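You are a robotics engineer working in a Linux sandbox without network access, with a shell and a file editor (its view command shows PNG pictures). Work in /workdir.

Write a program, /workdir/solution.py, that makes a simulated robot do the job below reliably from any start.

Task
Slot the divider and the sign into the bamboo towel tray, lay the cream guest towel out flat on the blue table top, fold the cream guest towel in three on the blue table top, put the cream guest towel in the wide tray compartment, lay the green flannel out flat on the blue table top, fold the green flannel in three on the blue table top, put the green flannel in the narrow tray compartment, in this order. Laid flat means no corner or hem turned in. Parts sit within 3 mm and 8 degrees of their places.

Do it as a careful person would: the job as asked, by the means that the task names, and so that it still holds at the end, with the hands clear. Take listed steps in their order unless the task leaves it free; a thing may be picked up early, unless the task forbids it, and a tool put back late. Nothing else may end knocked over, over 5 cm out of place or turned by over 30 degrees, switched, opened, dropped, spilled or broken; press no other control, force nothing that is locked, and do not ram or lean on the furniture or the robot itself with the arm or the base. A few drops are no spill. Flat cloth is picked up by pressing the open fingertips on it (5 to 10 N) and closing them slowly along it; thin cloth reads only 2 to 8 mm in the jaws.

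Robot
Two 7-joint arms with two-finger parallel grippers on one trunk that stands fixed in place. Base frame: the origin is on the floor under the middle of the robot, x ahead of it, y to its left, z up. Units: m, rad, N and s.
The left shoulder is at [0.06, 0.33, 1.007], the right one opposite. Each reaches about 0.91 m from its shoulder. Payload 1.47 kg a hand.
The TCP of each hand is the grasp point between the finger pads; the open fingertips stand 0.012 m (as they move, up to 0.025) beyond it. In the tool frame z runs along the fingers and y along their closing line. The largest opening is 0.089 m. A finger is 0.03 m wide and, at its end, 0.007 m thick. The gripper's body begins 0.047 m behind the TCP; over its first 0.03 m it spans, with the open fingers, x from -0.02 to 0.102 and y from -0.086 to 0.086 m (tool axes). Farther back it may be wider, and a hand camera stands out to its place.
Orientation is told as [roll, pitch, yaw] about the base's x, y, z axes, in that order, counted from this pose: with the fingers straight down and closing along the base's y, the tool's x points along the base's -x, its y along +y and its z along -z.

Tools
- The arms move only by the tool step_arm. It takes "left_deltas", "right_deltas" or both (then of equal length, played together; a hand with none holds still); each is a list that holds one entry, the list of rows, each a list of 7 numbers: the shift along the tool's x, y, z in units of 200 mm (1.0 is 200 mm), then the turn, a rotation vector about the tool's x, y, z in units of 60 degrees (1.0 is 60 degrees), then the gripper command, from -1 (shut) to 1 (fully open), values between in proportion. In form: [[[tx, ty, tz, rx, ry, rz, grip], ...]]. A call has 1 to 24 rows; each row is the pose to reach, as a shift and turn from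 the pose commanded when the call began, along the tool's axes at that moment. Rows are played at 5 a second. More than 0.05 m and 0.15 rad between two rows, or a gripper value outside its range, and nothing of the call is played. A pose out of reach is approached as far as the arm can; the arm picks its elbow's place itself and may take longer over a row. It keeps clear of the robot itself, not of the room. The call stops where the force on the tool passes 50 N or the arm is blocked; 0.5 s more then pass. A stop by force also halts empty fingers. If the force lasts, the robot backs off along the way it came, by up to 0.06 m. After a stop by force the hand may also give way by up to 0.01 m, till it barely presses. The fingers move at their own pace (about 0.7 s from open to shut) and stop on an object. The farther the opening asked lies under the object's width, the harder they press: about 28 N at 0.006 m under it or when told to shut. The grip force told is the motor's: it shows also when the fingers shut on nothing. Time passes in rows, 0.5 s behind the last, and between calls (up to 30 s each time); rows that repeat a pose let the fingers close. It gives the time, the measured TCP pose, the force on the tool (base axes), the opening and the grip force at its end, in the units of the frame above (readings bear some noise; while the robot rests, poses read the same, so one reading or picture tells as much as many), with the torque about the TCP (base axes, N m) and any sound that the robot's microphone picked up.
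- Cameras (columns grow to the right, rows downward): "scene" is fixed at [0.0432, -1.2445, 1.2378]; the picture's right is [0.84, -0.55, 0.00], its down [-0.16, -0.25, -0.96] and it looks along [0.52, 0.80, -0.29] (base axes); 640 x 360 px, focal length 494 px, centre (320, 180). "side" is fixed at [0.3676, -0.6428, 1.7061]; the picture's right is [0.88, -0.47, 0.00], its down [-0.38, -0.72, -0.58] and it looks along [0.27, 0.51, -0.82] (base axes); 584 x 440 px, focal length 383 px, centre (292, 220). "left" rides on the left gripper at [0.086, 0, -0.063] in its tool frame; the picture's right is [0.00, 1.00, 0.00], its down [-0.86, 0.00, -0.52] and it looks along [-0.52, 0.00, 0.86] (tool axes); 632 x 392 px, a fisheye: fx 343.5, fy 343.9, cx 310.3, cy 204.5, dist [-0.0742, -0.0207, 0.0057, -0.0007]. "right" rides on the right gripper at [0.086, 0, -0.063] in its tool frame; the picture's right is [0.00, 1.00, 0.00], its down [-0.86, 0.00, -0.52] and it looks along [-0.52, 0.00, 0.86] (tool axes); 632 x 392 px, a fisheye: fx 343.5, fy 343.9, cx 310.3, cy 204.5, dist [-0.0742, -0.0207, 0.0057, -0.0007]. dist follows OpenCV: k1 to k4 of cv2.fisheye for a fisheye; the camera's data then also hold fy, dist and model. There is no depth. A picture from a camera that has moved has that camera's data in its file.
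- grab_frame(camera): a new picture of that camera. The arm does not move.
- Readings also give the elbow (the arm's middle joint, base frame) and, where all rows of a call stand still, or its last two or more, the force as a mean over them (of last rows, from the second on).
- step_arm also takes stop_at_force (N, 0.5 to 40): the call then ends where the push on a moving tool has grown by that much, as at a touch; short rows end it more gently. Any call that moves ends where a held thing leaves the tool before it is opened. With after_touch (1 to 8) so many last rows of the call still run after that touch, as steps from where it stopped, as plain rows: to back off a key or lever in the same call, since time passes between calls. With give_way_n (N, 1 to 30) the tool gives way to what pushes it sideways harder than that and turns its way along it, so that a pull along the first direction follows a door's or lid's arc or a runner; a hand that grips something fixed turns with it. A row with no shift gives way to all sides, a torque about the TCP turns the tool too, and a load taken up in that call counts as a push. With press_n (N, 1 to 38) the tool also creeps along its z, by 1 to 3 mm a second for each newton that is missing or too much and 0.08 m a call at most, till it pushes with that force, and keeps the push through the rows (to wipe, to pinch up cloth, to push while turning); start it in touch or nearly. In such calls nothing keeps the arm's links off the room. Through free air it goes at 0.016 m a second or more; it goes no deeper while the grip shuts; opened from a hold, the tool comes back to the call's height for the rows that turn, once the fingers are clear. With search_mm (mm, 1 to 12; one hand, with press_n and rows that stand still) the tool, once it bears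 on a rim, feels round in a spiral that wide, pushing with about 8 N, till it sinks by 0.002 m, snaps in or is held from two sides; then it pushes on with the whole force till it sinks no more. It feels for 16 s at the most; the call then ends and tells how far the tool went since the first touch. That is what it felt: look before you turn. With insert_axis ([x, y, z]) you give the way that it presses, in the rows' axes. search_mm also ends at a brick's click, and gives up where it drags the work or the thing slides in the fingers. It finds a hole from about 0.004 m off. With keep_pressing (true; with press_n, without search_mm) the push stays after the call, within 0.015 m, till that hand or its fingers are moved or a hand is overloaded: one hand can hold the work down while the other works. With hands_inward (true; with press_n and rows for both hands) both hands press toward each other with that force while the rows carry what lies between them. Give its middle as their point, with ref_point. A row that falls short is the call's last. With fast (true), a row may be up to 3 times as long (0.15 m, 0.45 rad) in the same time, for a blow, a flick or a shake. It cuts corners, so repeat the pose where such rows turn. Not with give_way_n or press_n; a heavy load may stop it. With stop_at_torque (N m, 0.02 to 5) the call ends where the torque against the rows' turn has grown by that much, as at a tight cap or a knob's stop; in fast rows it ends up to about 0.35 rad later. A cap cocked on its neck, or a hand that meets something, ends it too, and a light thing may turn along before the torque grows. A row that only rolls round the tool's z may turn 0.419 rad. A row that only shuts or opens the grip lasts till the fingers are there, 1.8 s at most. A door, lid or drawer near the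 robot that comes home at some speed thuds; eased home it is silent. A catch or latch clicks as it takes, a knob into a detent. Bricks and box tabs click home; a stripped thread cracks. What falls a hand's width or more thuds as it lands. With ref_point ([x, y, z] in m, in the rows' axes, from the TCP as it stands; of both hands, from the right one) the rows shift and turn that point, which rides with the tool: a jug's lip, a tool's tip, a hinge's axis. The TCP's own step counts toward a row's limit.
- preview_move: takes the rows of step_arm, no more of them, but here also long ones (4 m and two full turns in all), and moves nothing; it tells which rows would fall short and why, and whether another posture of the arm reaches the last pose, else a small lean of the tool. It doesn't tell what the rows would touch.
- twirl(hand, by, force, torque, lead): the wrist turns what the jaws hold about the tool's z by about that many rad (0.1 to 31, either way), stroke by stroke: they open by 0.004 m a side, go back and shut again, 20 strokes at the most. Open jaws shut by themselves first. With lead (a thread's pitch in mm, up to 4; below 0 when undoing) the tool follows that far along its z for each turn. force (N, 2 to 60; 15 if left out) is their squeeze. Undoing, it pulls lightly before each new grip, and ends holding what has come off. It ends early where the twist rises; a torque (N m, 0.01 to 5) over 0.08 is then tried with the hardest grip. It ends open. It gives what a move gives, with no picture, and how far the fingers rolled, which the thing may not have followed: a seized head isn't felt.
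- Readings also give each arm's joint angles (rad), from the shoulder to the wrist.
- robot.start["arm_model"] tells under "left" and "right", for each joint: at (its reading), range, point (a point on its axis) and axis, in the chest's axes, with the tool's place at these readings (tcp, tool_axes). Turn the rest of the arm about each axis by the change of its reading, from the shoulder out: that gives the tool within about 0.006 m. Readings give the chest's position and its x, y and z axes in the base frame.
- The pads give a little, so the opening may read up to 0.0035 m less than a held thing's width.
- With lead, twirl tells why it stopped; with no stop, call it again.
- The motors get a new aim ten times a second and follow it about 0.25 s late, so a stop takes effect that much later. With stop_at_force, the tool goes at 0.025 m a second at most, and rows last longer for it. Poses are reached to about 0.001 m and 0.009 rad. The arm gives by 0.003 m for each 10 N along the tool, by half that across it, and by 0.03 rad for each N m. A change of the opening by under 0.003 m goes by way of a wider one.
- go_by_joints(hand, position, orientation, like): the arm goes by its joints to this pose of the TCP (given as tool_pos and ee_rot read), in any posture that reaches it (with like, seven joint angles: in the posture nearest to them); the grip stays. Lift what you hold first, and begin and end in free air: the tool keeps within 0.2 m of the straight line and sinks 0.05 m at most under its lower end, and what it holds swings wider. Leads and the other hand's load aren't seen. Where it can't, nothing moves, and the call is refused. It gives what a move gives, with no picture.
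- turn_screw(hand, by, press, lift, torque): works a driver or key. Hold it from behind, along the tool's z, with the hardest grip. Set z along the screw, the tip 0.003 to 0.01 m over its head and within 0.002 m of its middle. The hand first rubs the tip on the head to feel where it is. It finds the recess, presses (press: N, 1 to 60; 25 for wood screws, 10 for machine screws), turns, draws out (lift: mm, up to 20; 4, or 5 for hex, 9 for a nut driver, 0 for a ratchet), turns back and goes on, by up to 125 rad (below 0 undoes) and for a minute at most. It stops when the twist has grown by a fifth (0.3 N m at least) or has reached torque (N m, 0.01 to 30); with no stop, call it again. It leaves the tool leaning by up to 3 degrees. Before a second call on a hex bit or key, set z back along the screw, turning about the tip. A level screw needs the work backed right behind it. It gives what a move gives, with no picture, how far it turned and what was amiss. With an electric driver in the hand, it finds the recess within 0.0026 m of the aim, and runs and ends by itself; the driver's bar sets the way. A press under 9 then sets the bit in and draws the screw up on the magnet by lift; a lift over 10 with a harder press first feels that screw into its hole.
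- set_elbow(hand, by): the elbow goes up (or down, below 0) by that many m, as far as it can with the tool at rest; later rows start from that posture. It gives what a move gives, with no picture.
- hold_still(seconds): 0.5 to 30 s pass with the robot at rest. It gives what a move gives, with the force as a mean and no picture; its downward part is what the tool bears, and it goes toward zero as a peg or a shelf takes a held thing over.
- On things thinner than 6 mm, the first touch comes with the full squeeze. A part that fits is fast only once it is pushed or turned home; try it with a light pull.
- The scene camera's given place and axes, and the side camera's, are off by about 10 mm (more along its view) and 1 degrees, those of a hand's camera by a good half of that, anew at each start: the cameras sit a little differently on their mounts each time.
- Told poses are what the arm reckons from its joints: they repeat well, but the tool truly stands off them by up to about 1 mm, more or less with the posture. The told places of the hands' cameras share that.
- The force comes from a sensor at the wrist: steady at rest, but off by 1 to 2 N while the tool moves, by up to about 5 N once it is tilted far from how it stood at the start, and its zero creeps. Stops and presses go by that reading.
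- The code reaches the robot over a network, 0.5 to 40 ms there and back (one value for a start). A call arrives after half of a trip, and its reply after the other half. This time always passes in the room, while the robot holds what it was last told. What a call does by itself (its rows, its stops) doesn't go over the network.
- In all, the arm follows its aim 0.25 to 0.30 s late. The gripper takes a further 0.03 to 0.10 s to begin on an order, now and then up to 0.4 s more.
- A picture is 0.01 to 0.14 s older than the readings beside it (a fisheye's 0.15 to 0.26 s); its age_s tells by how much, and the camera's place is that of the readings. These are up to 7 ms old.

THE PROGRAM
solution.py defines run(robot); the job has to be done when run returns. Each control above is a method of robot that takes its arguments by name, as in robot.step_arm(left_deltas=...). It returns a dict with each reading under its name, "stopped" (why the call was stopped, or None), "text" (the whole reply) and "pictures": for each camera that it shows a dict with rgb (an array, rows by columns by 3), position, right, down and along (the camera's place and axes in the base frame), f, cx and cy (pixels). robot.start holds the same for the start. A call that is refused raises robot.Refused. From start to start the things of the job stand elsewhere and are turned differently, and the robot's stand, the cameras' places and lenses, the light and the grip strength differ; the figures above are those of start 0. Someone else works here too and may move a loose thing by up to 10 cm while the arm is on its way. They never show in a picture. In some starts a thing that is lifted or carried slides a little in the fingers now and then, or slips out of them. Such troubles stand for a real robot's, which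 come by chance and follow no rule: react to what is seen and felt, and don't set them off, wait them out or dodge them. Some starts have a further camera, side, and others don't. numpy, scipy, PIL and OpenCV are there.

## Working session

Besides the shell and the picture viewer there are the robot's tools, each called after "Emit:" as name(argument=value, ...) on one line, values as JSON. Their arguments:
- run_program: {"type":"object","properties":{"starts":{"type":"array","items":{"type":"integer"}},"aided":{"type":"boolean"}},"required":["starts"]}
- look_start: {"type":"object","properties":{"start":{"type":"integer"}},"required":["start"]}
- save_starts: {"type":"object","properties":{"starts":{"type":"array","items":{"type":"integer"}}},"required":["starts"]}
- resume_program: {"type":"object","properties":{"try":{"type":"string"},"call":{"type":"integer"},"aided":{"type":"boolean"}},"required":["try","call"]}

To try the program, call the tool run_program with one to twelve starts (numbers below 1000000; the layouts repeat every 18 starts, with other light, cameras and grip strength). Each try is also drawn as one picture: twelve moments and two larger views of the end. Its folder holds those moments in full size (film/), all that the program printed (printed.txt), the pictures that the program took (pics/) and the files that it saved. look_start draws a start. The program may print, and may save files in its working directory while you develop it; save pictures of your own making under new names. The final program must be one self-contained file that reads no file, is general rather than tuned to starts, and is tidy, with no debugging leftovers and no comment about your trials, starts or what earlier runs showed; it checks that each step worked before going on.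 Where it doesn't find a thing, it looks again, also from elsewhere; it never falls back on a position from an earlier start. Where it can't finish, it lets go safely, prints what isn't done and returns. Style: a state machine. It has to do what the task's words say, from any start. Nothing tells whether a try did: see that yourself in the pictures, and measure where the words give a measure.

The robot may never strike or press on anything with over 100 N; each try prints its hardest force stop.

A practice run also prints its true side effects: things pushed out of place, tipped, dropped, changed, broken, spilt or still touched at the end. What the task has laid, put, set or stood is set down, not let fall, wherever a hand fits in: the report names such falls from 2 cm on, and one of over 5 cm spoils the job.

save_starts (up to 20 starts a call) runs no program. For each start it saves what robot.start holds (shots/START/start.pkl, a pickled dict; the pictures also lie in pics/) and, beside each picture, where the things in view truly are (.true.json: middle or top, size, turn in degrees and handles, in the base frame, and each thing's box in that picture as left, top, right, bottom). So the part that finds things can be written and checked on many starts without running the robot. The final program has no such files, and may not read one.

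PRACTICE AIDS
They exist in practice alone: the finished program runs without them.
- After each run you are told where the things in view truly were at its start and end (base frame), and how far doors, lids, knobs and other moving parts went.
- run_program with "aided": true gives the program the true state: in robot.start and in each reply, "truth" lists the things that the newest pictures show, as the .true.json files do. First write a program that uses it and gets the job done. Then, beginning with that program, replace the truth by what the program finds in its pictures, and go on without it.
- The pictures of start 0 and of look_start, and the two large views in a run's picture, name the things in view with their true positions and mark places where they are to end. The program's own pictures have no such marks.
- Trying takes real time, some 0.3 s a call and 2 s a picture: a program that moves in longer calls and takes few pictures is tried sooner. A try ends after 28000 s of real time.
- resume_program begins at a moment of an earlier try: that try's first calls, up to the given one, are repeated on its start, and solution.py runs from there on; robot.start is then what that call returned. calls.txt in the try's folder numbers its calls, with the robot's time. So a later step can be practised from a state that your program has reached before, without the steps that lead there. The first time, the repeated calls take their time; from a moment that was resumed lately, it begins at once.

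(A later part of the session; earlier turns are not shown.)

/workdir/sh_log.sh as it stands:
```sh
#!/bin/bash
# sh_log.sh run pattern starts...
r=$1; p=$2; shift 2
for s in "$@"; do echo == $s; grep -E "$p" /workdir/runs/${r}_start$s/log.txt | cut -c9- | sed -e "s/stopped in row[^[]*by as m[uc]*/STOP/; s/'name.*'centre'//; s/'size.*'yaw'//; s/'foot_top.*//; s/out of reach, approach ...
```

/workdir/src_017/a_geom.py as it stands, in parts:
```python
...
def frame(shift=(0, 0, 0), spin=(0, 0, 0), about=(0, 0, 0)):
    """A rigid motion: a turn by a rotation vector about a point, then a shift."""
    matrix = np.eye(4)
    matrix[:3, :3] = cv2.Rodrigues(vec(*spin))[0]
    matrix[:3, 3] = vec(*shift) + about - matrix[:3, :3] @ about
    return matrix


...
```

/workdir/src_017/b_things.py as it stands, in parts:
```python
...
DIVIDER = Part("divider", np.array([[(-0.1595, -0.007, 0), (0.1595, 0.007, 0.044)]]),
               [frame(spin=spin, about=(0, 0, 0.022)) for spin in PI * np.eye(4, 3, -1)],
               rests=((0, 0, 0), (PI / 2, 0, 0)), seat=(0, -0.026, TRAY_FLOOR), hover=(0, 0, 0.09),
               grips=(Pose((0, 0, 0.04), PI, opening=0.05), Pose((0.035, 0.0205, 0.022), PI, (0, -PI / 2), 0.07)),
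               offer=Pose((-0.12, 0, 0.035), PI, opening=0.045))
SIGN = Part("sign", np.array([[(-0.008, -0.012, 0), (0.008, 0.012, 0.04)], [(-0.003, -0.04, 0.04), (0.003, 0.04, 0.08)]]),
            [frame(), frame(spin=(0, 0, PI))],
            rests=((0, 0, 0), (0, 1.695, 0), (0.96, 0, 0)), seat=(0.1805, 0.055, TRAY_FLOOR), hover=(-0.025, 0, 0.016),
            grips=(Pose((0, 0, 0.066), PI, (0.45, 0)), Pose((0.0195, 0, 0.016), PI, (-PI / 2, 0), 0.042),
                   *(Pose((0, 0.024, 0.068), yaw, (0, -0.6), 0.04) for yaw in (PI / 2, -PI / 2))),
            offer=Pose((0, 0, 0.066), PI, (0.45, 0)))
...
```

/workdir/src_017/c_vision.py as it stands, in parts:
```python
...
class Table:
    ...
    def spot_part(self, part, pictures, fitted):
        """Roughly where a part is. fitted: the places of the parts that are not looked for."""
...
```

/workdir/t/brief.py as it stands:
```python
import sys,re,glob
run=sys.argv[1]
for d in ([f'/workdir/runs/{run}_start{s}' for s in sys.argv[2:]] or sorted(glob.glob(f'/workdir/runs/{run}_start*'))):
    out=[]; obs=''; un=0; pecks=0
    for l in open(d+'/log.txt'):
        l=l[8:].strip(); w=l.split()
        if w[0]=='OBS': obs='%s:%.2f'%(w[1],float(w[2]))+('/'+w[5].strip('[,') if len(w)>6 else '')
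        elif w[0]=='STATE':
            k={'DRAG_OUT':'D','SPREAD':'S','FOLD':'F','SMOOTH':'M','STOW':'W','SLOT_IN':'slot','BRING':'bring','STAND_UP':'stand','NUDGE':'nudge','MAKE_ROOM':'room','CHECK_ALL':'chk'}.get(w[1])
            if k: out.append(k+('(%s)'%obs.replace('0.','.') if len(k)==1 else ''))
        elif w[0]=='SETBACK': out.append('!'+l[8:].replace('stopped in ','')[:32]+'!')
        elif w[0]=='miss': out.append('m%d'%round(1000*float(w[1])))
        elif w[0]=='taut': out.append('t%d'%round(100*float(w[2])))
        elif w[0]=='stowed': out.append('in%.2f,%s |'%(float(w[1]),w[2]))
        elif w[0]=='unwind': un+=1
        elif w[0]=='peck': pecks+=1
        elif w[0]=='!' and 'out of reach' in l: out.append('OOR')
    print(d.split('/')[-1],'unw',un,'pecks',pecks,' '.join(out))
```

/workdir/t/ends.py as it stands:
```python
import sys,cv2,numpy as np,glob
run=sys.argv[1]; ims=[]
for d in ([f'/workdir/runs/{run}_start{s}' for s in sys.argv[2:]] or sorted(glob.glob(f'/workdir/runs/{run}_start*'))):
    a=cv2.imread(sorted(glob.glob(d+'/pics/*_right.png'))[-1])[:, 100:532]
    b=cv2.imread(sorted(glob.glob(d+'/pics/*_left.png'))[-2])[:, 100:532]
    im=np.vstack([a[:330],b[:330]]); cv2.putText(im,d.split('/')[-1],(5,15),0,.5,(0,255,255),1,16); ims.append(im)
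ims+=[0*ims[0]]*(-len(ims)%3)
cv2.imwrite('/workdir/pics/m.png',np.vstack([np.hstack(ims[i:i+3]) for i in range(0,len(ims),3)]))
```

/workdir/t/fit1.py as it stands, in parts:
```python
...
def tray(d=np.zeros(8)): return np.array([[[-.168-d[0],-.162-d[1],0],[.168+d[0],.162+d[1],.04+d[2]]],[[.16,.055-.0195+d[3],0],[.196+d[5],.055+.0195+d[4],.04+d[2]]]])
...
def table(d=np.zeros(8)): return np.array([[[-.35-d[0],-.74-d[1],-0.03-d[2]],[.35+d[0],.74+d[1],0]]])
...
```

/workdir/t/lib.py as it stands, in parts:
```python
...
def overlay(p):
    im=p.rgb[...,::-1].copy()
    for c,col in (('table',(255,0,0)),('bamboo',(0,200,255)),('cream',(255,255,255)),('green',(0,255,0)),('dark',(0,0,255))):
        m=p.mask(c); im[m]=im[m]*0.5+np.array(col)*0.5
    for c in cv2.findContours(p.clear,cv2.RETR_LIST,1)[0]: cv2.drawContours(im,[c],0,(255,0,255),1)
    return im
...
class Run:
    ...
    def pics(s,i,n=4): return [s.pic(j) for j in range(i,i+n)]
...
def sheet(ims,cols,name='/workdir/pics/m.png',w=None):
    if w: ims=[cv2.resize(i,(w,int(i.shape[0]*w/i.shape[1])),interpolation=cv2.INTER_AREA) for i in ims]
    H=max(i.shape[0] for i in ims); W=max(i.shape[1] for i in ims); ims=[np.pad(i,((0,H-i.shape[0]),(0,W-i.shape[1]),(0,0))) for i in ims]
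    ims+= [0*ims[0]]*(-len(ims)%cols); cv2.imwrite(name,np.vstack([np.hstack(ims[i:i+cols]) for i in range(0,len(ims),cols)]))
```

Emit:
run_program(starts=[112,113,114,115,116,117,126,128,127,129,145,147], aided=true)

```text
start 112: the program ran to its end; ended at 578 s after 366 calls; force stops 0; side effects: none; picture: runs/021_start112/film.png
truly, at the start (base frame, m): dark divider middle [0.664, 0.041, 0.762], turned -34.0 degrees; towel sign middle [0.774, 0.266, 0.78], turned -98.0 degrees; cream guest towel middle [0.758, 0.444, 0.764], its own corners [[0.755, 0.529, 0.743], [0.694, 0.444, 0.743], [0.72, 0.303, 0.743], [0.751, 0.519, 0.801]], 23% lying open; blue table top top [0.72, 0.0, 0.74], turned -90.0 degrees; wide tray compartment top [0.615, -0.308, 0.746], turned -90.0 degrees; green flannel middle [0.528, 0.38, 0.762], its own corners [[0.571, 0.373, 0.744], [0.543, 0.286, 0.744], [0.474, 0.288, 0.747], [0.6, 0.448, 0.751]], 28% lying open; narrow tray compartment top [0.615, -0.469, 0.746], turned -90.0 degrees; bamboo towel tray middle [0.629, -0.375, 0.76], turned -90.0 degrees
truly, at the end (base frame, m): dark divider middle [0.609, -0.402, 0.768], turned -90.0 degrees; towel sign middle [0.79, -0.322, 0.786], turned -91.0 degrees; cream guest towel middle [0.602, -0.313, 0.756], its own corners [[0.47, -0.374, 0.768], [0.745, -0.374, 0.773], [0.737, -0.252, 0.755], [0.463, -0.257, 0.758]], 34% lying open; blue table top top [0.72, 0.0, 0.74], turned -90.0 degrees; wide tray compartment top [0.609, -0.309, 0.746], turned -90.0 degrees; green flannel middle [0.611, -0.465, 0.756], its own corners [[0.485, -0.515, 0.766], [0.749, -0.499, 0.768], [0.742, -0.432, 0.758], [0.482, -0.439, 0.756]], 35% lying open; narrow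 tray compartment top [0.609, -0.47, 0.746], turned -90.0 degrees; bamboo towel tray middle [0.623, -0.376, 0.76], turned -90.0 degrees

start 113: the program ran to its end; ended at 553 s after 367 calls; force stops 0; side effects: none; picture: runs/021_start113/film.png
truly, at the start (base frame, m): dark divider middle [0.642, -0.082, 0.762], turned 113.0 degrees; towel sign middle [0.76, 0.096, 0.78], turned -70.0 degrees; cream guest towel middle [0.715, 0.302, 0.763], its own corners [[0.718, 0.383, 0.743], [0.647, 0.305, 0.743], [0.66, 0.165, 0.743], [0.717, 0.385, 0.78]], 23% lying open; blue table top top [0.72, -0.1, 0.74], turned -90.0 degrees; wide tray compartment top [0.615, -0.408, 0.746], turned -90.0 degrees; green flannel middle [0.517, 0.293, 0.761], its own corners [[0.564, 0.287, 0.744], [0.537, 0.199, 0.743], [0.465, 0.202, 0.747], [0.583, 0.358, 0.751]], 30% lying open; narrow tray compartment top [0.615, -0.569, 0.746], turned -90.0 degrees
truly, at the end (base frame, m): dark divider middle [0.611, -0.5, 0.768], turned 90.0 degrees; towel sign middle [0.793, -0.419, 0.786], turned -90.0 degrees; cream guest towel middle [0.6, -0.409, 0.756], its own corners [[0.73, -0.49, 0.766], [0.466, -0.47, 0.761], [0.465, -0.345, 0.757], [0.736, -0.362, 0.758]], 34% lying open; blue table top top [0.72, -0.1, 0.74], turned -90.0 degrees; wide tray compartment top [0.612, -0.407, 0.746], turned -90.0 degrees; green flannel middle [0.613, -0.568, 0.758], its own corners [[0.746, -0.601, 0.765], [0.484, -0.587, 0.755], [0.482, -0.521, 0.76], [0.736, -0.532, 0.76]], 35% lying open; narrow tray compartment top [0.611, -0.568, 0.746], turned -90.0 degrees; bamboo towel tray middle [0.625, -0.474, 0.76], turned -90.0 degrees; towel tray leaflet middle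 [0.958, -0.096, 0.873], turned -90.0 degrees
SPREAD: a pinch missed the cream guest towel
SPREAD: stopped in row 5 (left hand): the held thing left the tool; the commanded pose is now the measured one

start 114: the program ran to its end; ended at 508 s after 327 calls; force stops 0; side effects: none; picture: runs/021_start114/film.png
truly, at the start (base frame, m): dark divider middle [0.493, -0.42, 0.762], turned -51.0 degrees; towel sign middle [0.571, -0.18, 0.78], turned -72.0 degrees; cream guest towel middle [0.571, 0.1, 0.763], its own corners [[0.569, 0.171, 0.743], [0.505, 0.091, 0.743], [0.546, -0.045, 0.743], [0.555, 0.177, 0.788]], 23% lying open; blue table top top [0.57, -0.35, 0.74], turned -90.0 degrees; wide tray compartment top [0.465, -0.658, 0.746], turned -90.0 degrees; green flannel middle [0.384, -0.011, 0.761], its own corners [[0.426, -0.021, 0.744], [0.391, -0.108, 0.744], [0.322, -0.093, 0.747], [0.463, 0.048, 0.752]], 29% lying open; narrow tray compartment top [0.465, -0.819, 0.746], turned -90.0 degrees; bamboo towel tray middle [0.479, -0.725, 0.76], turned -90.0 degrees; towel tray leaflet middle [0.789, -0.423, 0.873], turned -88.0 degrees
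truly, at the end (base frame, m): dark divider middle [0.46, -0.751, 0.768], turned -90.0 degrees; towel sign middle [0.64, -0.671, 0.786], turned -90.0 degrees; cream guest towel middle [0.452, -0.665, 0.757], its own corners [[0.589, -0.674, 0.76], [0.315, -0.645, 0.76], [0.331, -0.576, 0.751], [0.604, -0.609, 0.75]], 36% lying open; blue table top top [0.57, -0.35, 0.74], turned -90.0 degrees; wide tray compartment top [0.46, -0.658, 0.746], turned -90.0 degrees; green flannel middle [0.454, -0.816, 0.756], its own corners [[0.59, -0.792, 0.771], [0.323, -0.784, 0.767], [0.325, -0.848, 0.755], [0.584, -0.854, 0.755]], 34% lying open; narrow tray compartment top [0.459, -0.819, 0.746], turned -90.0 degrees; bamboo towel tray middle [0.473, -0.725, 0.76], turned -90.0 degrees; towel tray leaflet middle [0.789, -0.423, 0.873], turned -88.0 degrees

start 115: the program ran to its end; ended at 462 s after 303 calls; force stops 0; side effects: none; picture: runs/021_start115/film.png
truly, at the start (base frame, m): dark divider middle [0.531, -0.156, 0.762], turned 56.0 degrees; towel sign middle [0.55, 0.047, 0.78], turned -78.0 degrees; cream guest towel middle [0.591, 0.301, 0.764], its own corners [[0.583, 0.375, 0.743], [0.522, 0.29, 0.743], [0.571, 0.156, 0.743], [0.57, 0.379, 0.794]], 23% lying open; blue table top top [0.57, -0.15, 0.74], turned -90.0 degrees; wide tray compartment top [0.465, -0.458, 0.746], turned -90.0 degrees; green flannel middle [0.364, 0.265, 0.761], its own corners [[0.408, 0.265, 0.744], [0.39, 0.174, 0.743], [0.323, 0.17, 0.747], [0.426, 0.34, 0.751]], 29% lying open; narrow tray compartment top [0.465, -0.619, 0.746], turned -90.0 degrees; bamboo towel tray middle [0.479, -0.525, 0.76], turned -90.0 degrees; towel tray leaflet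 middle [0.81, -0.131, 0.873], turned -89.0 degrees
truly, at the end (base frame, m): dark divider middle [0.461, -0.55, 0.768], turned 90.0 degrees; towel sign middle [0.642, -0.468, 0.786], turned -90.0 degrees; cream guest towel middle [0.457, -0.453, 0.757], its own corners [[0.327, -0.528, 0.753], [0.601, -0.532, 0.762], [0.594, -0.408, 0.756], [0.324, -0.406, 0.766]], 35% lying open; blue table top top [0.57, -0.15, 0.74], turned -90.0 degrees; wide tray compartment top [0.461, -0.456, 0.746], turned -90.0 degrees; green flannel middle [0.46, -0.618, 0.756], its own corners [[0.335, -0.658, 0.759], [0.334, -0.589, 0.77], [0.599, -0.591, 0.766], [0.592, -0.646, 0.755]], 36% lying open; narrow tray compartment top [0.461, -0.617, 0.746], turned -90.0 degrees; bamboo towel tray middle [0.475, -0.524, 0.76], turned -90.0 degrees; towel tray leaflet middle [0.81, -0.131, 0.873], turned -89.0 degrees
DRAG_OUT: a pinch missed the green flannel

start 116: the program ran to its end; ended at 496 s after 315 calls; force stops 0; side effects: none; picture: runs/021_start116/film.png
truly, at the start (base frame, m): dark divider middle [0.734, -0.227, 0.762], turned 144.0 degrees; towel sign middle [0.8, 0.011, 0.78], turned -72.0 degrees; cream guest towel middle [0.755, 0.244, 0.763], its own corners [[0.761, 0.328, 0.743], [0.688, 0.252, 0.743], [0.706, 0.107, 0.743], [0.764, 0.324, 0.788]], 23% lying open; blue table top top [0.72, -0.2, 0.74], turned -90.0 degrees; wide tray compartment top [0.615, -0.508, 0.746], turned -90.0 degrees; green flannel middle [0.526, 0.2, 0.762], its own corners [[0.565, 0.203, 0.743], [0.561, 0.104, 0.75], [0.495, 0.1, 0.748], [0.568, 0.295, 0.751]], 32% lying open; narrow tray compartment top [0.615, -0.669, 0.746], turned -90.0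 degrees
truly, at the end (base frame, m): dark divider middle [0.613, -0.601, 0.768], turned 90.0 degrees; towel sign middle [0.794, -0.52, 0.786], turned -90.0 degrees; cream guest towel middle [0.616, -0.512, 0.759], its own corners [[0.483, -0.553, 0.766], [0.756, -0.566, 0.757], [0.756, -0.442, 0.759], [0.49, -0.44, 0.757]], 32% lying open; blue table top top [0.72, -0.2, 0.74], turned -90.0 degrees; wide tray compartment top [0.613, -0.507, 0.746], turned -90.0 degrees; green flannel middle [0.613, -0.663, 0.755], its own corners [[0.741, -0.709, 0.755], [0.483, -0.694, 0.755], [0.489, -0.625, 0.768], [0.754, -0.641, 0.763]], 35% lying open; narrow tray compartment top [0.613, -0.668, 0.746], turned -90.0 degrees; bamboo towel tray middle [0.627, -0.575, 0.76], turned -90.0 degrees; towel tray leaflet middle [0.956, -0.303, 0.873], turned -88.0 degrees

start 117: the program ran to its end; ended at 530 s after 350 calls; force stops 0; side effects: none; picture: runs/021_start117/film.png
truly, at the start (base frame, m): dark divider middle [0.6, -0.108, 0.762], turned -104.0 degrees; towel sign middle [0.647, 0.072, 0.78], turned -100.0 degrees; cream guest towel middle [0.77, 0.352, 0.763], its own corners [[0.769, 0.432, 0.743], [0.7, 0.353, 0.743], [0.719, 0.216, 0.743], [0.77, 0.436, 0.786]], 23% lying open; blue table top top [0.72, -0.1, 0.74], turned -90.0 degrees; wide tray compartment top [0.615, -0.408, 0.746], turned -90.0 degrees; green flannel middle [0.53, 0.282, 0.763], its own corners [[0.569, 0.263, 0.747], [0.509, 0.189, 0.745], [0.453, 0.213, 0.746], [0.622, 0.321, 0.754]], 29% lying open; narrow tray compartment top [0.615, -0.569, 0.746], turned -90.0 degrees; bamboo towel tray middle [0.629, -0.475, 0.76], turned -90.0 degrees
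truly, at the end (base frame, m): dark divider middle [0.61, -0.502, 0.768], turned 90.0 degrees; towel sign middle [0.792, -0.421, 0.786], turned -90.0 degrees; cream guest towel middle [0.616, -0.409, 0.758], its own corners [[0.746, -0.484, 0.776], [0.476, -0.471, 0.768], [0.476, -0.348, 0.754], [0.749, -0.361, 0.76]], 33% lying open; blue table top top [0.72, -0.1, 0.74], turned -90.0 degrees; wide tray compartment top [0.611, -0.408, 0.746], turned -90.0 degrees; green flannel middle [0.612, -0.569, 0.755], its own corners [[0.745, -0.615, 0.771], [0.746, -0.541, 0.759], [0.48, -0.535, 0.758], [0.48, -0.599, 0.769]], 37% lying open; narrow tray compartment top [0.61, -0.569, 0.746], turned -90.0 degrees; bamboo towel tray middle [0.625, -0.476, 0.76], turned -90.0 degrees; towel tray leaflet middle [0.959, -0.1, 0.873], turned -90.0 degrees
SLOT_IN: stopped in row 13 (right hand): the held thing left the tool; the commanded pose is now the measured one

start 126: the program ran to its end; ended at 471 s after 304 calls; force stops 0; side effects: none; picture: runs/021_start126/film.png
truly, at the start (base frame, m): dark divider middle [0.717, -0.055, 0.762], turned 65.0 degrees; towel sign middle [0.7, 0.081, 0.78], turned -89.0 degrees; cream guest towel middle [0.789, 0.413, 0.764], its own corners [[0.762, 0.489, 0.743], [0.729, 0.391, 0.743], [0.803, 0.268, 0.743], [0.764, 0.491, 0.793]], 22% lying open; blue table top top [0.77, -0.05, 0.74], turned -90.0 degrees; wide tray compartment top [0.665, -0.358, 0.746], turned -90.0 degrees; green flannel middle [0.569, 0.388, 0.763], its own corners [[0.605, 0.372, 0.743], [0.556, 0.286, 0.749], [0.491, 0.319, 0.748], [0.657, 0.437, 0.755]], 30% lying open; narrow tray compartment top [0.665, -0.519, 0.746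], turned -90.0 degrees
truly, at the end (base frame, m): dark divider middle [0.661, -0.451, 0.768], turned 90.0 degrees; towel sign middle [0.842, -0.371, 0.786], turned -90.0 degrees; cream guest towel middle [0.658, -0.36, 0.756], its own corners [[0.804, -0.438, 0.773], [0.527, -0.423, 0.758], [0.525, -0.293, 0.755], [0.794, -0.31, 0.755]], 35% lying open; blue table top top [0.77, -0.05, 0.74], turned -90.0 degrees; wide tray compartment top [0.661, -0.358, 0.746], turned -90.0 degrees; green flannel middle [0.664, -0.526, 0.759], its own corners [[0.789, -0.573, 0.76], [0.793, -0.508, 0.761], [0.539, -0.482, 0.759], [0.539, -0.546, 0.756]], 32% lying open; narrow tray compartment top [0.661, -0.519, 0.746], turned -90.0 degrees; bamboo towel tray middle [0.675, -0.426, 0.76], turned -90.0 degrees; towel tray leaflet middle [1.002, -0.066, 0.873], turned -92.0 degrees

start 128: the program ran to its end; ended at 753 s after 535 calls; force stops 0; side effects: none; picture: runs/021_start128/film.png
truly, at the start (base frame, m): dark divider middle [0.622, -0.264, 0.762], turned -95.0 degrees; towel sign middle [0.704, -0.109, 0.78], turned -114.0 degrees; cream guest towel middle [0.738, 0.156, 0.765], its own corners [[0.75, 0.234, 0.744], [0.672, 0.166, 0.743], [0.679, 0.034, 0.743], [0.744, 0.229, 0.791]], 22% lying open; blue table top top [0.72, -0.3, 0.74], turned -90.0 degrees; wide tray compartment top [0.615, -0.608, 0.746], turned -90.0 degrees; green flannel middle [0.527, 0.107, 0.761], its own corners [[0.569, 0.084, 0.743], [0.513, 0.008, 0.748], [0.443, 0.038, 0.747], [0.613, 0.141, 0.748]], 30% lying open; narrow tray compartment top [0.615, -0.769, 0.746], turned -90.0 degrees
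truly, at the end (base frame, m): dark divider middle [0.611, -0.701, 0.768], turned 90.0 degrees; towel sign middle [0.793, -0.621, 0.786], turned 90.0 degrees; cream guest towel middle [0.609, -0.608, 0.757], its own corners [[0.738, -0.668, 0.769], [0.47, -0.651, 0.755], [0.476, -0.537, 0.76], [0.738, -0.548, 0.754]], 32% lying open; blue table top top [0.72, -0.3, 0.74], turned -90.0 degrees; wide tray compartment top [0.612, -0.608, 0.746], turned -90.0 degrees; green flannel middle [0.618, -0.76, 0.755], its own corners [[0.752, -0.805, 0.768], [0.748, -0.733, 0.757], [0.486, -0.741, 0.756], [0.487, -0.787, 0.766]], 37% lying open; narrow tray compartment top [0.611, -0.769, 0.746], turned -90.0 degrees; bamboo towel tray middle [0.625, -0.676, 0.76], turned -90.0 degrees
SLOT_IN: stopped in row 14 (right hand): the held thing left the tool; the commanded pose is now the measured one
SLOT_IN: stopped in row 18 (right hand): the held thing left the tool; the commanded pose is now the measured one
INSPECT_PART: the sign is not in sight
INSPECT_PART: the sign is not in sight
STAND_UP: stopped in row 1 (right hand): the held thing left the tool; the commanded pose is now the measured one

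start 127: the program ran to its end; ended at 734 s after 461 calls; force stops 0; side effects: none; picture: runs/021_start127/film.png
truly, at the start (base frame, m): dark divider middle [0.572, -0.202, 0.762], turned -54.0 degrees; towel sign middle [0.768, -0.022, 0.78], turned -113.0 degrees; cream guest towel middle [0.665, 0.152, 0.763], its own corners [[0.668, 0.233, 0.743], [0.597, 0.155, 0.743], [0.61, 0.015, 0.743], [0.667, 0.235, 0.78]], 23% lying open; blue table top top [0.67, -0.25, 0.74], turned -90.0 degrees; wide tray compartment top [0.565, -0.558, 0.746], turned -90.0 degrees; green flannel middle [0.447, 0.072, 0.761], its own corners [[0.494, 0.057, 0.744], [0.455, -0.028, 0.743], [0.385, -0.011, 0.747], [0.519, 0.12, 0.745]], 30% lying open; narrow tray compartment top [0.565, -0.719, 0.746], turned -90.0 degrees; bamboo towel tray middle [0.579, -0.625, 0.76], turned -90.0 degrees
truly, at the end (base frame, m): dark divider middle [0.559, -0.652, 0.768], turned -90.0 degrees; towel sign middle [0.74, -0.572, 0.786], turned -89.0 degrees; cream guest towel middle [0.557, -0.571, 0.758], its own corners [[0.428, -0.503, 0.769], [0.695, -0.512, 0.776], [0.695, -0.63, 0.758], [0.423, -0.615, 0.763]], 33% lying open; blue table top top [0.67, -0.25, 0.74], turned -90.0 degrees; wide tray compartment top [0.56, -0.559, 0.746], turned -90.0 degrees; green flannel middle [0.563, -0.715, 0.755], its own corners [[0.697, -0.685, 0.755], [0.43, -0.684, 0.755], [0.432, -0.751, 0.764], [0.699, -0.752, 0.772]], 35% lying open; narrow tray compartment top [0.559, -0.72, 0.746], turned -90.0 degrees; bamboo towel tray middle [0.573, -0.626, 0.76], turned -90.0 degrees; towel tray leaflet middle [0.909, -0.25, 0.873], turned -90.0 degrees
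STOW: dropped for practice

start 129: the program ran to its end; ended at 810 s after 520 calls; force stops 0; side effects: none; picture: runs/021_start129/film.png
truly, at the start (base frame, m): dark divider middle [0.661, 0.114, 0.762], turned -123.0 degrees; towel sign middle [0.711, 0.329, 0.78], turned -129.0 degrees; cream guest towel middle [0.676, 0.613, 0.765], its own corners [[0.663, 0.687, 0.743], [0.606, 0.601, 0.743], [0.663, 0.467, 0.743], [0.655, 0.691, 0.793]], 23% lying open; blue table top top [0.67, 0.15, 0.74], turned -90.0 degrees; wide tray compartment top [0.565, -0.158, 0.746], turned -90.0 degrees; green flannel middle [0.455, 0.505, 0.762], its own corners [[0.492, 0.482, 0.744], [0.429, 0.413, 0.745], [0.364, 0.444, 0.746], [0.548, 0.532, 0.755]], 30% lying open; narrow tray compartment top [0.565, -0.319, 0.746], turned -90.0 degrees; bamboo towel tray middle [0.579, -0.225, 0.76], turned -90.0 degrees; towel tray leaflet middle [0.914, 0.096, 0.873], turned -90.0 degrees
truly, at the end (base frame, m): dark divider middle [0.561, -0.25, 0.768], turned 90.0 degrees; towel sign middle [0.742, -0.169, 0.786], turned -90.0 degrees; cream guest towel middle [0.558, -0.161, 0.759], its own corners [[0.428, -0.237, 0.776], [0.697, -0.232, 0.75], [0.693, -0.113, 0.763], [0.427, -0.125, 0.77]], 33% lying open; blue table top top [0.67, 0.15, 0.74], turned -90.0 degrees; wide tray compartment top [0.561, -0.157, 0.746], turned -90.0 degrees; green flannel middle [0.561, -0.317, 0.756], its own corners [[0.443, -0.365, 0.769], [0.433, -0.29, 0.755], [0.693, -0.283, 0.757], [0.702, -0.342, 0.767]], 34% lying open; narrow tray compartment top [0.561, -0.318, 0.746], turned -90.0 degrees; bamboo towel tray middle [0.575, -0.225, 0.76], turned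 -90.0 degrees; towel tray leaflet middle [0.914, 0.096, 0.873], turned -90.0 degrees
STOW: dropped for practice

start 145: the program ran to its end; ended at 645 s after 401 calls; force stops 0; side effects: none; picture: runs/021_start145/film.png
truly, at the start (base frame, m): dark divider middle [0.572, -0.202, 0.762], turned -54.0 degrees; towel sign middle [0.768, -0.022, 0.78], turned -113.0 degrees; cream guest towel middle [0.665, 0.152, 0.763], its own corners [[0.668, 0.233, 0.743], [0.597, 0.155, 0.743], [0.61, 0.015, 0.743], [0.667, 0.235, 0.78]], 23% lying open; blue table top top [0.67, -0.25, 0.74], turned -90.0 degrees; wide tray compartment top [0.565, -0.558, 0.746], turned -90.0 degrees; green flannel middle [0.447, 0.072, 0.761], its own corners [[0.494, 0.057, 0.744], [0.455, -0.028, 0.743], [0.385, -0.011, 0.747], [0.519, 0.12, 0.745]], 30% lying open; narrow tray compartment top [0.565, -0.719, 0.746], turned -90.0 degrees
truly, at the end (base frame, m): dark divider middle [0.561, -0.651, 0.768], turned -90.0 degrees; towel sign middle [0.742, -0.571, 0.786], turned -90.0 degrees; cream guest towel middle [0.561, -0.56, 0.756], its own corners [[0.694, -0.641, 0.766], [0.421, -0.615, 0.763], [0.427, -0.498, 0.768], [0.702, -0.516, 0.757]], 34% lying open; blue table top top [0.67, -0.25, 0.74], turned -90.0 degrees; wide tray compartment top [0.561, -0.558, 0.746], turned -90.0 degrees; green flannel middle [0.562, -0.722, 0.755], its own corners [[0.7, -0.691, 0.775], [0.434, -0.682, 0.766], [0.429, -0.752, 0.756], [0.691, -0.758, 0.763]], 36% lying open; narrow tray compartment top [0.561, -0.719, 0.746], turned -90.0 degrees; bamboo towel tray middle [0.575, -0.626, 0.76], turned -90.0 degrees; towel tray leaflet middle [0.909,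 -0.25, 0.873], turned -90.0 degrees
STOW: dropped for practice

start 147: the program ran to its end; ended at 780 s after 505 calls; force stops 0; side effects: none; picture: runs/021_start147/film.png
truly, at the start (base frame, m): dark divider middle [0.661, 0.114, 0.762], turned -123.0 degrees; towel sign middle [0.711, 0.329, 0.78], turned -129.0 degrees; cream guest towel middle [0.676, 0.613, 0.765], its own corners [[0.663, 0.687, 0.743], [0.606, 0.601, 0.743], [0.663, 0.467, 0.743], [0.655, 0.691, 0.793]], 23% lying open; blue table top top [0.67, 0.15, 0.74], turned -90.0 degrees; wide tray compartment top [0.565, -0.158, 0.746], turned -90.0 degrees; green flannel middle [0.455, 0.505, 0.762], its own corners [[0.492, 0.482, 0.744], [0.429, 0.413, 0.745], [0.364, 0.444, 0.746], [0.548, 0.532, 0.755]], 30% lying open; narrow tray compartment top [0.565, -0.319, 0.746], turned -90.0 degrees; bamboo towel tray middle [0.579, -0.225, 0.76], turned -90.0 degrees
truly, at the end (base frame, m): dark divider middle [0.564, -0.249, 0.768], turned 90.0 degrees; towel sign middle [0.745, -0.169, 0.786], turned 90.0 degrees; cream guest towel middle [0.555, -0.161, 0.757], its own corners [[0.692, -0.232, 0.77], [0.424, -0.21, 0.78], [0.423, -0.102, 0.755], [0.693, -0.114, 0.752]], 33% lying open; blue table top top [0.67, 0.15, 0.74], turned -90.0 degrees; wide tray compartment top [0.564, -0.156, 0.746], turned -90.0 degrees; green flannel middle [0.565, -0.324, 0.756], its own corners [[0.439, -0.277, 0.757], [0.7, -0.301, 0.753], [0.702, -0.364, 0.767], [0.438, -0.349, 0.766]], 34% lying open; narrow tray compartment top [0.564, -0.317, 0.746], turned -90.0 degrees; bamboo towel tray middle [0.578, -0.224, 0.76], turned -90.0 degrees; towel tray leaflet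 middle [0.914, 0.096, 0.873], turned -90.0 degrees
BRING: stopped in row 17 (left hand): the held thing left the tool; the commanded pose is now the measured one
SPREAD: a pinch missed the green flannel
STOW: dropped for practice
```

```bash
cd /workdir && cp -r src src_021 && cat > final.sh <<'E'
#!/bin/bash
# clean build
cd /workdir; cat src/[a-h]_*.py | grep -v '#DBG' > solution.py; python3 -c "import solution"; wc -l solution.py; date
E
chmod +x final.sh && ./final.sh; python3 t/brief.py 021 | sed -E 's/[DS]\([0-9]+:[^)]*\)( t[0-9]+)?/s/g'; python3 t/ends.py 021 114 128 147
```

```text
1660 solution.py
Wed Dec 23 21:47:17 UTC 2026
021_start112 unw 10 pecks 5 slot bring slot room room s s s s F(7:1.01/1.0) F(8:.68/.69) W(9:.35/.35) m15 m-1 in1.06,0.0 | s s M(13:.92/.92) M(14:.95/.95) s F(16:1.01/1.0) F(17:.70/.7) W(18:.35/.36) m8 in1.08,0.0 | chk in1.04,0.0 | in1.08,0.0 |
021_start113 unw 9 pecks 3 slot bring slot room room s s !a pinch missed the cream guest t! s !row 5 (left hand): the held thin! s s s F(9:.99/.99) F(10:.68/.68) W(11:.33/.35) m-11 in1.05,0.0 | s s F(15:1.00/1.0) F(16:.67/.69) W(17:.33/.36) m-23 m-13 m-3 in1.08,0.0 | chk in1.05,0.0 | in1.06,0.0 |
021_start114 unw 10 pecks 1 slot slot room room s s s F(6:.99/.99) F(7:.65/.65) W(8:.32/.33) m-23 m-6 in1.09,0.0 | s s s s F(14:1.00/1.0) F(15:.66/.67) W(16:.34/.36) m2 in1.03,0.0 | chk in1.09,0.0 | in1.03,0.0 |
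021_start115 unw 12 pecks 5 slot slot room room s s F(5:.98/.99) F(6:.65/.66) W(7:.32/.34) m13 m-4 in1.11,0.0 | s !a pinch missed the green flannel! s s F(12:.99/1.0) F(13:.66/.67) W(14:.34/.36) m6 in1.09,0.0 | chk in1.12,0.0 | in1.08,0.0 |
021_start116 unw 6 pecks 5 slot slot room room s s s F(6:.99/.98) F(7:.66/.66) W(8:.32/.32) m2 in1.02,0.0 | s s s F(13:1.01/.99) F(14:.67/.68) W(15:.35/.36) m-28 m2 in1.03,0.0 | chk in1.02,0.0 | in1.03,0.0 |
021_start117 unw 7 pecks 2 slot !row 13 (right hand): the held th! stand slot slot room room s s s F(6:.99/.99) F(7:.68/.67) W(8:.33/.34) m-8 in1.09,0.0 | s s s F(13:1.01/1.0) F(14:.70/.7) W(15:.36/.36) m-12 m1 in1.08,0.0 | chk in1.09,0.0 | in1.07,0.0 |
021_start126 unw 6 pecks 2 slot slot room room s s s F(6:.99/1.0) F(7:.67/.68) W(8:.33/.34) m-11 in1.08,0.0 | s s s F(13:.99/1.0) F(14:.66/.67) W(15:.33/.35) m-20 m-5 in0.99,0.0 | chk in1.05,0.0 | in0.97,0.0 |
021_start127 unw 11 pecks 2 slot slot room room s s s s s s s s F(11:.99/1.0) F(12:.67/.68) W(13:.33/.34) m-10 in1.04,0.0 | s s F(17:1.00/1.0) F(18:.67/.68) W(19:.33/.35) !dropped for practice! in0.19,0.0 | s s s F(23:1.00/.99) F(24:.67/.68) W(25:.33/.35) m7 in1.03,0.0 | chk in1.03,0.0 | in1.03,0.0 |
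021_start128 unw 12 pecks 1 slot !row 14 (right hand): the held th! stand slot slot !row 18 (right hand): the held th! !the sign is not in sight! !the sign is not in sight! stand !row 1 (right hand): the held thi! stand slot room room s s s F(6:1.00/1.0) F(7:.68/.67) W(8:.34/.34) m-31 m-10 in1.00,0.0 | s s s F(13:1.00/1.0) F(14:.71/.72) W(15:.37/.38) m-33 m8 in1.06,0.0 | chk in1.00,0.0 | in1.05,0.0 |
021_start129 unw 9 pecks 1 slot bring slot room room s s s F(6:.98/.99) F(7:.66/.67) F(8:.66/.67) W(9:.30/.32) m20 m0 in1.03,0.0 | s s s F(14:1.00/1.0) F(15:.65/.66) W(16:.35/.37) !dropped for practice! in0.58,0.0 | s s s s s s s s s F(26:.99/1.0) F(27:.66/.69) W(28:.33/.35) m7 in1.02,0.0 | chk in1.03,0.0 | in1.01,0.0 |
021_start145 unw 11 pecks 2 slot slot room room s s s F(6:.99/.99) F(7:.67/.68) W(8:.31/.33) m-9 in1.07,0.0 | s s s F(13:1.00/1.0) F(14:.66/.68) W(15:.33/.35) !dropped for practice! in0.52,0.0018 | s s s F(19:1.00/1.0) F(20:.69/.7) W(21:.35/.37) m-10 in1.06,0.0 | chk in1.04,0.0 | in1.05,0.0 |
021_start147 unw 13 pecks 1 slot bring !row 17 (left hand): the held thi! stand slot room room s s s F(6:.98/1.0) F(7:.67/.68) W(8:.35/.36) m-8 in1.04,0.0 | s s !a pinch missed the green flannel! s s s F(15:1.00/1.0) F(16:.66/.66) W(17:.32/.33) !dropped for practice! in0.77,0.0 | s s s s F(22:1.00/1.0) F(23:.65/.67) W(24:.32/.35) m-10 in1.03,0.0 | chk in1.02,0.0 | in1.04,0.0 |
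```

```bash
cd /workdir && W=230 ./sh_log.sh 021 "STATE|SETBACK|\] part|truth|seat|hover" 128 | sed -n 12,75p
```

```text
part divider [0.6201, -0.4304] 2192 0.8716 0.8651 [0.6204, -0.4307, 0.747] [-0.0573, -0.9984, 0.0] -0.0574
STATE STAND_UP divider t=64.6
hover right 660 1.0 [0.0014, -0.0007, -0.0014] -0.0 -3.199 [0.0, -0.0]
STATE INSPECT_PART divider t=104.6
truth {: [0.595, -0.197, 0.762], : 90.0, 'tilt': 180, 
part divider [0.5994, -0.1959] 2642 0.7071 0.7027 [0.5942, -0.196, 0.762] [0.0, 0.0, 1.0] -0.0055
STATE SLOT_IN divider t=108.6
hover right 612 1.0 [0.0023, -0.0, -0.0007] 0.0017 -3.1471 [0.0, 0.0]
STATE INSPECT_PART divider t=139.8
truth {: [0.611, -0.701, 0.768], : 90.0, 'tilt': 180, 
seat 1971 0.9131
STATE INSPECT_PART sign t=145.7
truth {: [0.704, -0.109, 0.78], : -114.0, 'tilt': 0, 
part sign [0.7055, -0.109] 834 0.8118 0.8245 [0.7031, -0.1088, 0.78] [0.0, 0.0, 1.0] 2.7103
STATE SLOT_IN sign t=150.9
hover right 397 0.781 [0.0016, -0.0005, -0.001] 0.015 -3.5729 [0.4088, -0.1881]
SETBACK stopped in row 18 (right hand): the held thing left the tool; the commanded pose is now the measured one
STATE RECOVER sign t=165.3
STATE INSPECT_PART sign t=170.5
truth {: [0.773, -0.254, 0.748], : -90.0, 'tilt': 97, 
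part sign [0.4537, -0.7978] 0 0.0 0.0 [0.4537, -0.7978, 0.786] [0.0, 0.0, 1.0] 0.0
truth {: [0.773, -0.254, 0.748], : -90.0, 'tilt': 97, 
seat 0 0.0
truth {: [0.773, -0.254, 0.748], : -90.0, 'tilt': 97, 
part sign [0.45, -0.7975] 0 0.0 0.0 [0.45, -0.7975, 0.786] [0.0, 0.0, 1.0] 0.0
truth {: [0.773, -0.254, 0.748], : -90.0, 'tilt': 97, 
seat 0 0.0
SETBACK the sign is not in sight
STATE RECOVER sign t=206.3
STATE INSPECT_PART sign t=213.1
truth {: [0.773, -0.254, 0.748], : -90.0, 'tilt': 97, 
seat 0 0.0
part sign [0.4946, -0.6472] 4 0.0 0.0 [0.4946, -0.6472, 0.786] [0.0, 0.0, 1.0] 0.0
truth {: [0.773, -0.254, 0.748], : -90.0, 'tilt': 97, 
seat 0 0.0
part sign [0.7448, -0.2782] 124 0.8149 0.9661 [0.7761, -0.2493, 0.7441] [0.999, 0.005, -0.0451] 2.2078
truth {: [0.773, -0.254, 0.748], : -90.0, 'tilt': 97, 
truth {: [0.773, -0.254, 0.748], : -90.0, 'tilt': 97, 
SETBACK the sign is not in sight
STATE RECOVER sign t=244.9
STATE INSPECT_PART sign t=250.3
truth {: [0.773, -0.254, 0.748], : -90.0, 'tilt': 97, 
part sign [0.7566, -0.254] 462 0.7516 0.7041 [0.7744, -0.2554, 0.7479] [0.9922, -0.0134, -0.1239] 3.1281
STATE STAND_UP sign t=258.6
hover right 351 0.6587 [0.002, 0.0005, 0.0006] -0.0003 -0.0135 [-0.0447, 0.0103]
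SETBACK stopped in row 1 (right hand): the held thing left the tool; the commanded pose is now the measured one
STATE RECOVER sign t=276.1
STATE INSPECT_PART sign t=284.0
truth {: [0.775, -0.256, 0.748], : -91.0, 'tilt': 97, 
part sign [0.7575, -0.255] 463 0.7608 0.7827 [0.7764, -0.2577, 0.7479] [0.9901, -0.0659, -0.1239] 3.0751
STATE STAND_UP sign t=292.8
hover right 377 0.7471 [0.0005, 0.0004, 0.0002] -0.0029 -0.0665 [-0.0444, 0.0167]
STATE INSPECT_PART sign t=348.8
truth {: [0.533, -0.097, 0.78], : 90.0, 'tilt': 0, 
part sign [0.5325, -0.095] 958 0.7534 0.6793 [0.5322, -0.0962, 0.78] [0.0, 0.0, 1.0] -0.0024
STATE SLOT_IN sign t=353.0
hover right 354 0.8226 [0.0015, -0.0005, -0.0009] -0.0034 -3.144 [0.45, -0.0011]
STATE INSPECT_PART sign t=376.7
truth {: [0.793, -0.621, 0.786], : 90.0, 'tilt': 0, 
seat 429 0.6955
STATE MAKE_ROOM cream guest towel t=380.9
STATE MAKE_ROOM cream guest towel t=404.1
STATE INSPECT_CLOTH cream guest towel t=413.0
STATE DRAG_OUT cream guest towel t=417.9
```

```bash
cd /workdir && cp pics/m.png pics/ends021.png; grep -E "^.{8}table" runs/021_start128/log.txt; awk '/drift/{n++} /STATE|\] part|\] seat/{print n, $0}' runs/021_start128/log.txt | sed -n 20,40p | cut -c1-90; cat > t/spot.py <<'E'
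exec(open('/workdir/t/lib.py').read())
R=Run(sys.argv[1]); ims=[]
for i in map(int,sys.argv[2:]):
    P=R.pics(i); print(i,R.table.spot_part(SIGN,P,{DIVIDER:R.tray@frame(DIVIDER.seat)})); ims+=[overlay(p) for p in P]
sheet(ims,4,w=474)
E
```

```text
[   50] table [0.36, -1.05] [1.075, 0.445] leaflet [0.1475, 0.0075] 0.0 1.81
57 [  325] seat 0 0.0
65 [  354] part sign [0.45, -0.7975] 0 0.0 0.0 [0.45, -0.7975, 0.786] [0.0, 0.0, 1.0] 0.0
69 [  365] seat 0 0.0
69 [  365] STATE RECOVER sign t=206.3
69 [  376] STATE INSPECT_PART sign t=213.1
77 [  402] seat 0 0.0
77 [  402] part sign [0.4946, -0.6472] 4 0.0 0.0 [0.4946, -0.6472, 0.786] [0.0, 0.0, 1.0] 
81 [  413] seat 0 0.0
81 [  415] part sign [0.7448, -0.2782] 124 0.8149 0.9661 [0.7761, -0.2493, 0.7441] [0.999,
93 [  456] STATE RECOVER sign t=244.9
93 [  464] STATE INSPECT_PART sign t=250.3
101 [  487] part sign [0.7566, -0.254] 462 0.7516 0.7041 [0.7744, -0.2554, 0.7479] [0.9922
101 [  487] STATE STAND_UP sign t=258.6
106 [  519] STATE RECOVER sign t=276.1
106 [  532] STATE INSPECT_PART sign t=284.0
114 [  558] part sign [0.7575, -0.255] 463 0.7608 0.7827 [0.7764, -0.2577, 0.7479] [0.9901
114 [  558] STATE STAND_UP sign t=292.8
119 [  682] STATE INSPECT_PART sign t=348.8
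123 [  695] part sign [0.5325, -0.095] 958 0.7534 0.6793 [0.5322, -0.0962, 0.78] [0.0, 0.0
123 [  695] STATE SLOT_IN sign t=353.0
125 [  739] STATE INSPECT_PART sign t=376.7
```

```bash
cd /workdir && python3 t/spot.py 021_start128 41 49 81 93 97
```

```text
41 [ 0.70449996 -0.10849998]
49 [ 0.45367649 -0.7977941 ]
81 None
93 [ 0.7525 -0.2525]
97 [ 0.75661761 -0.25397056]
```

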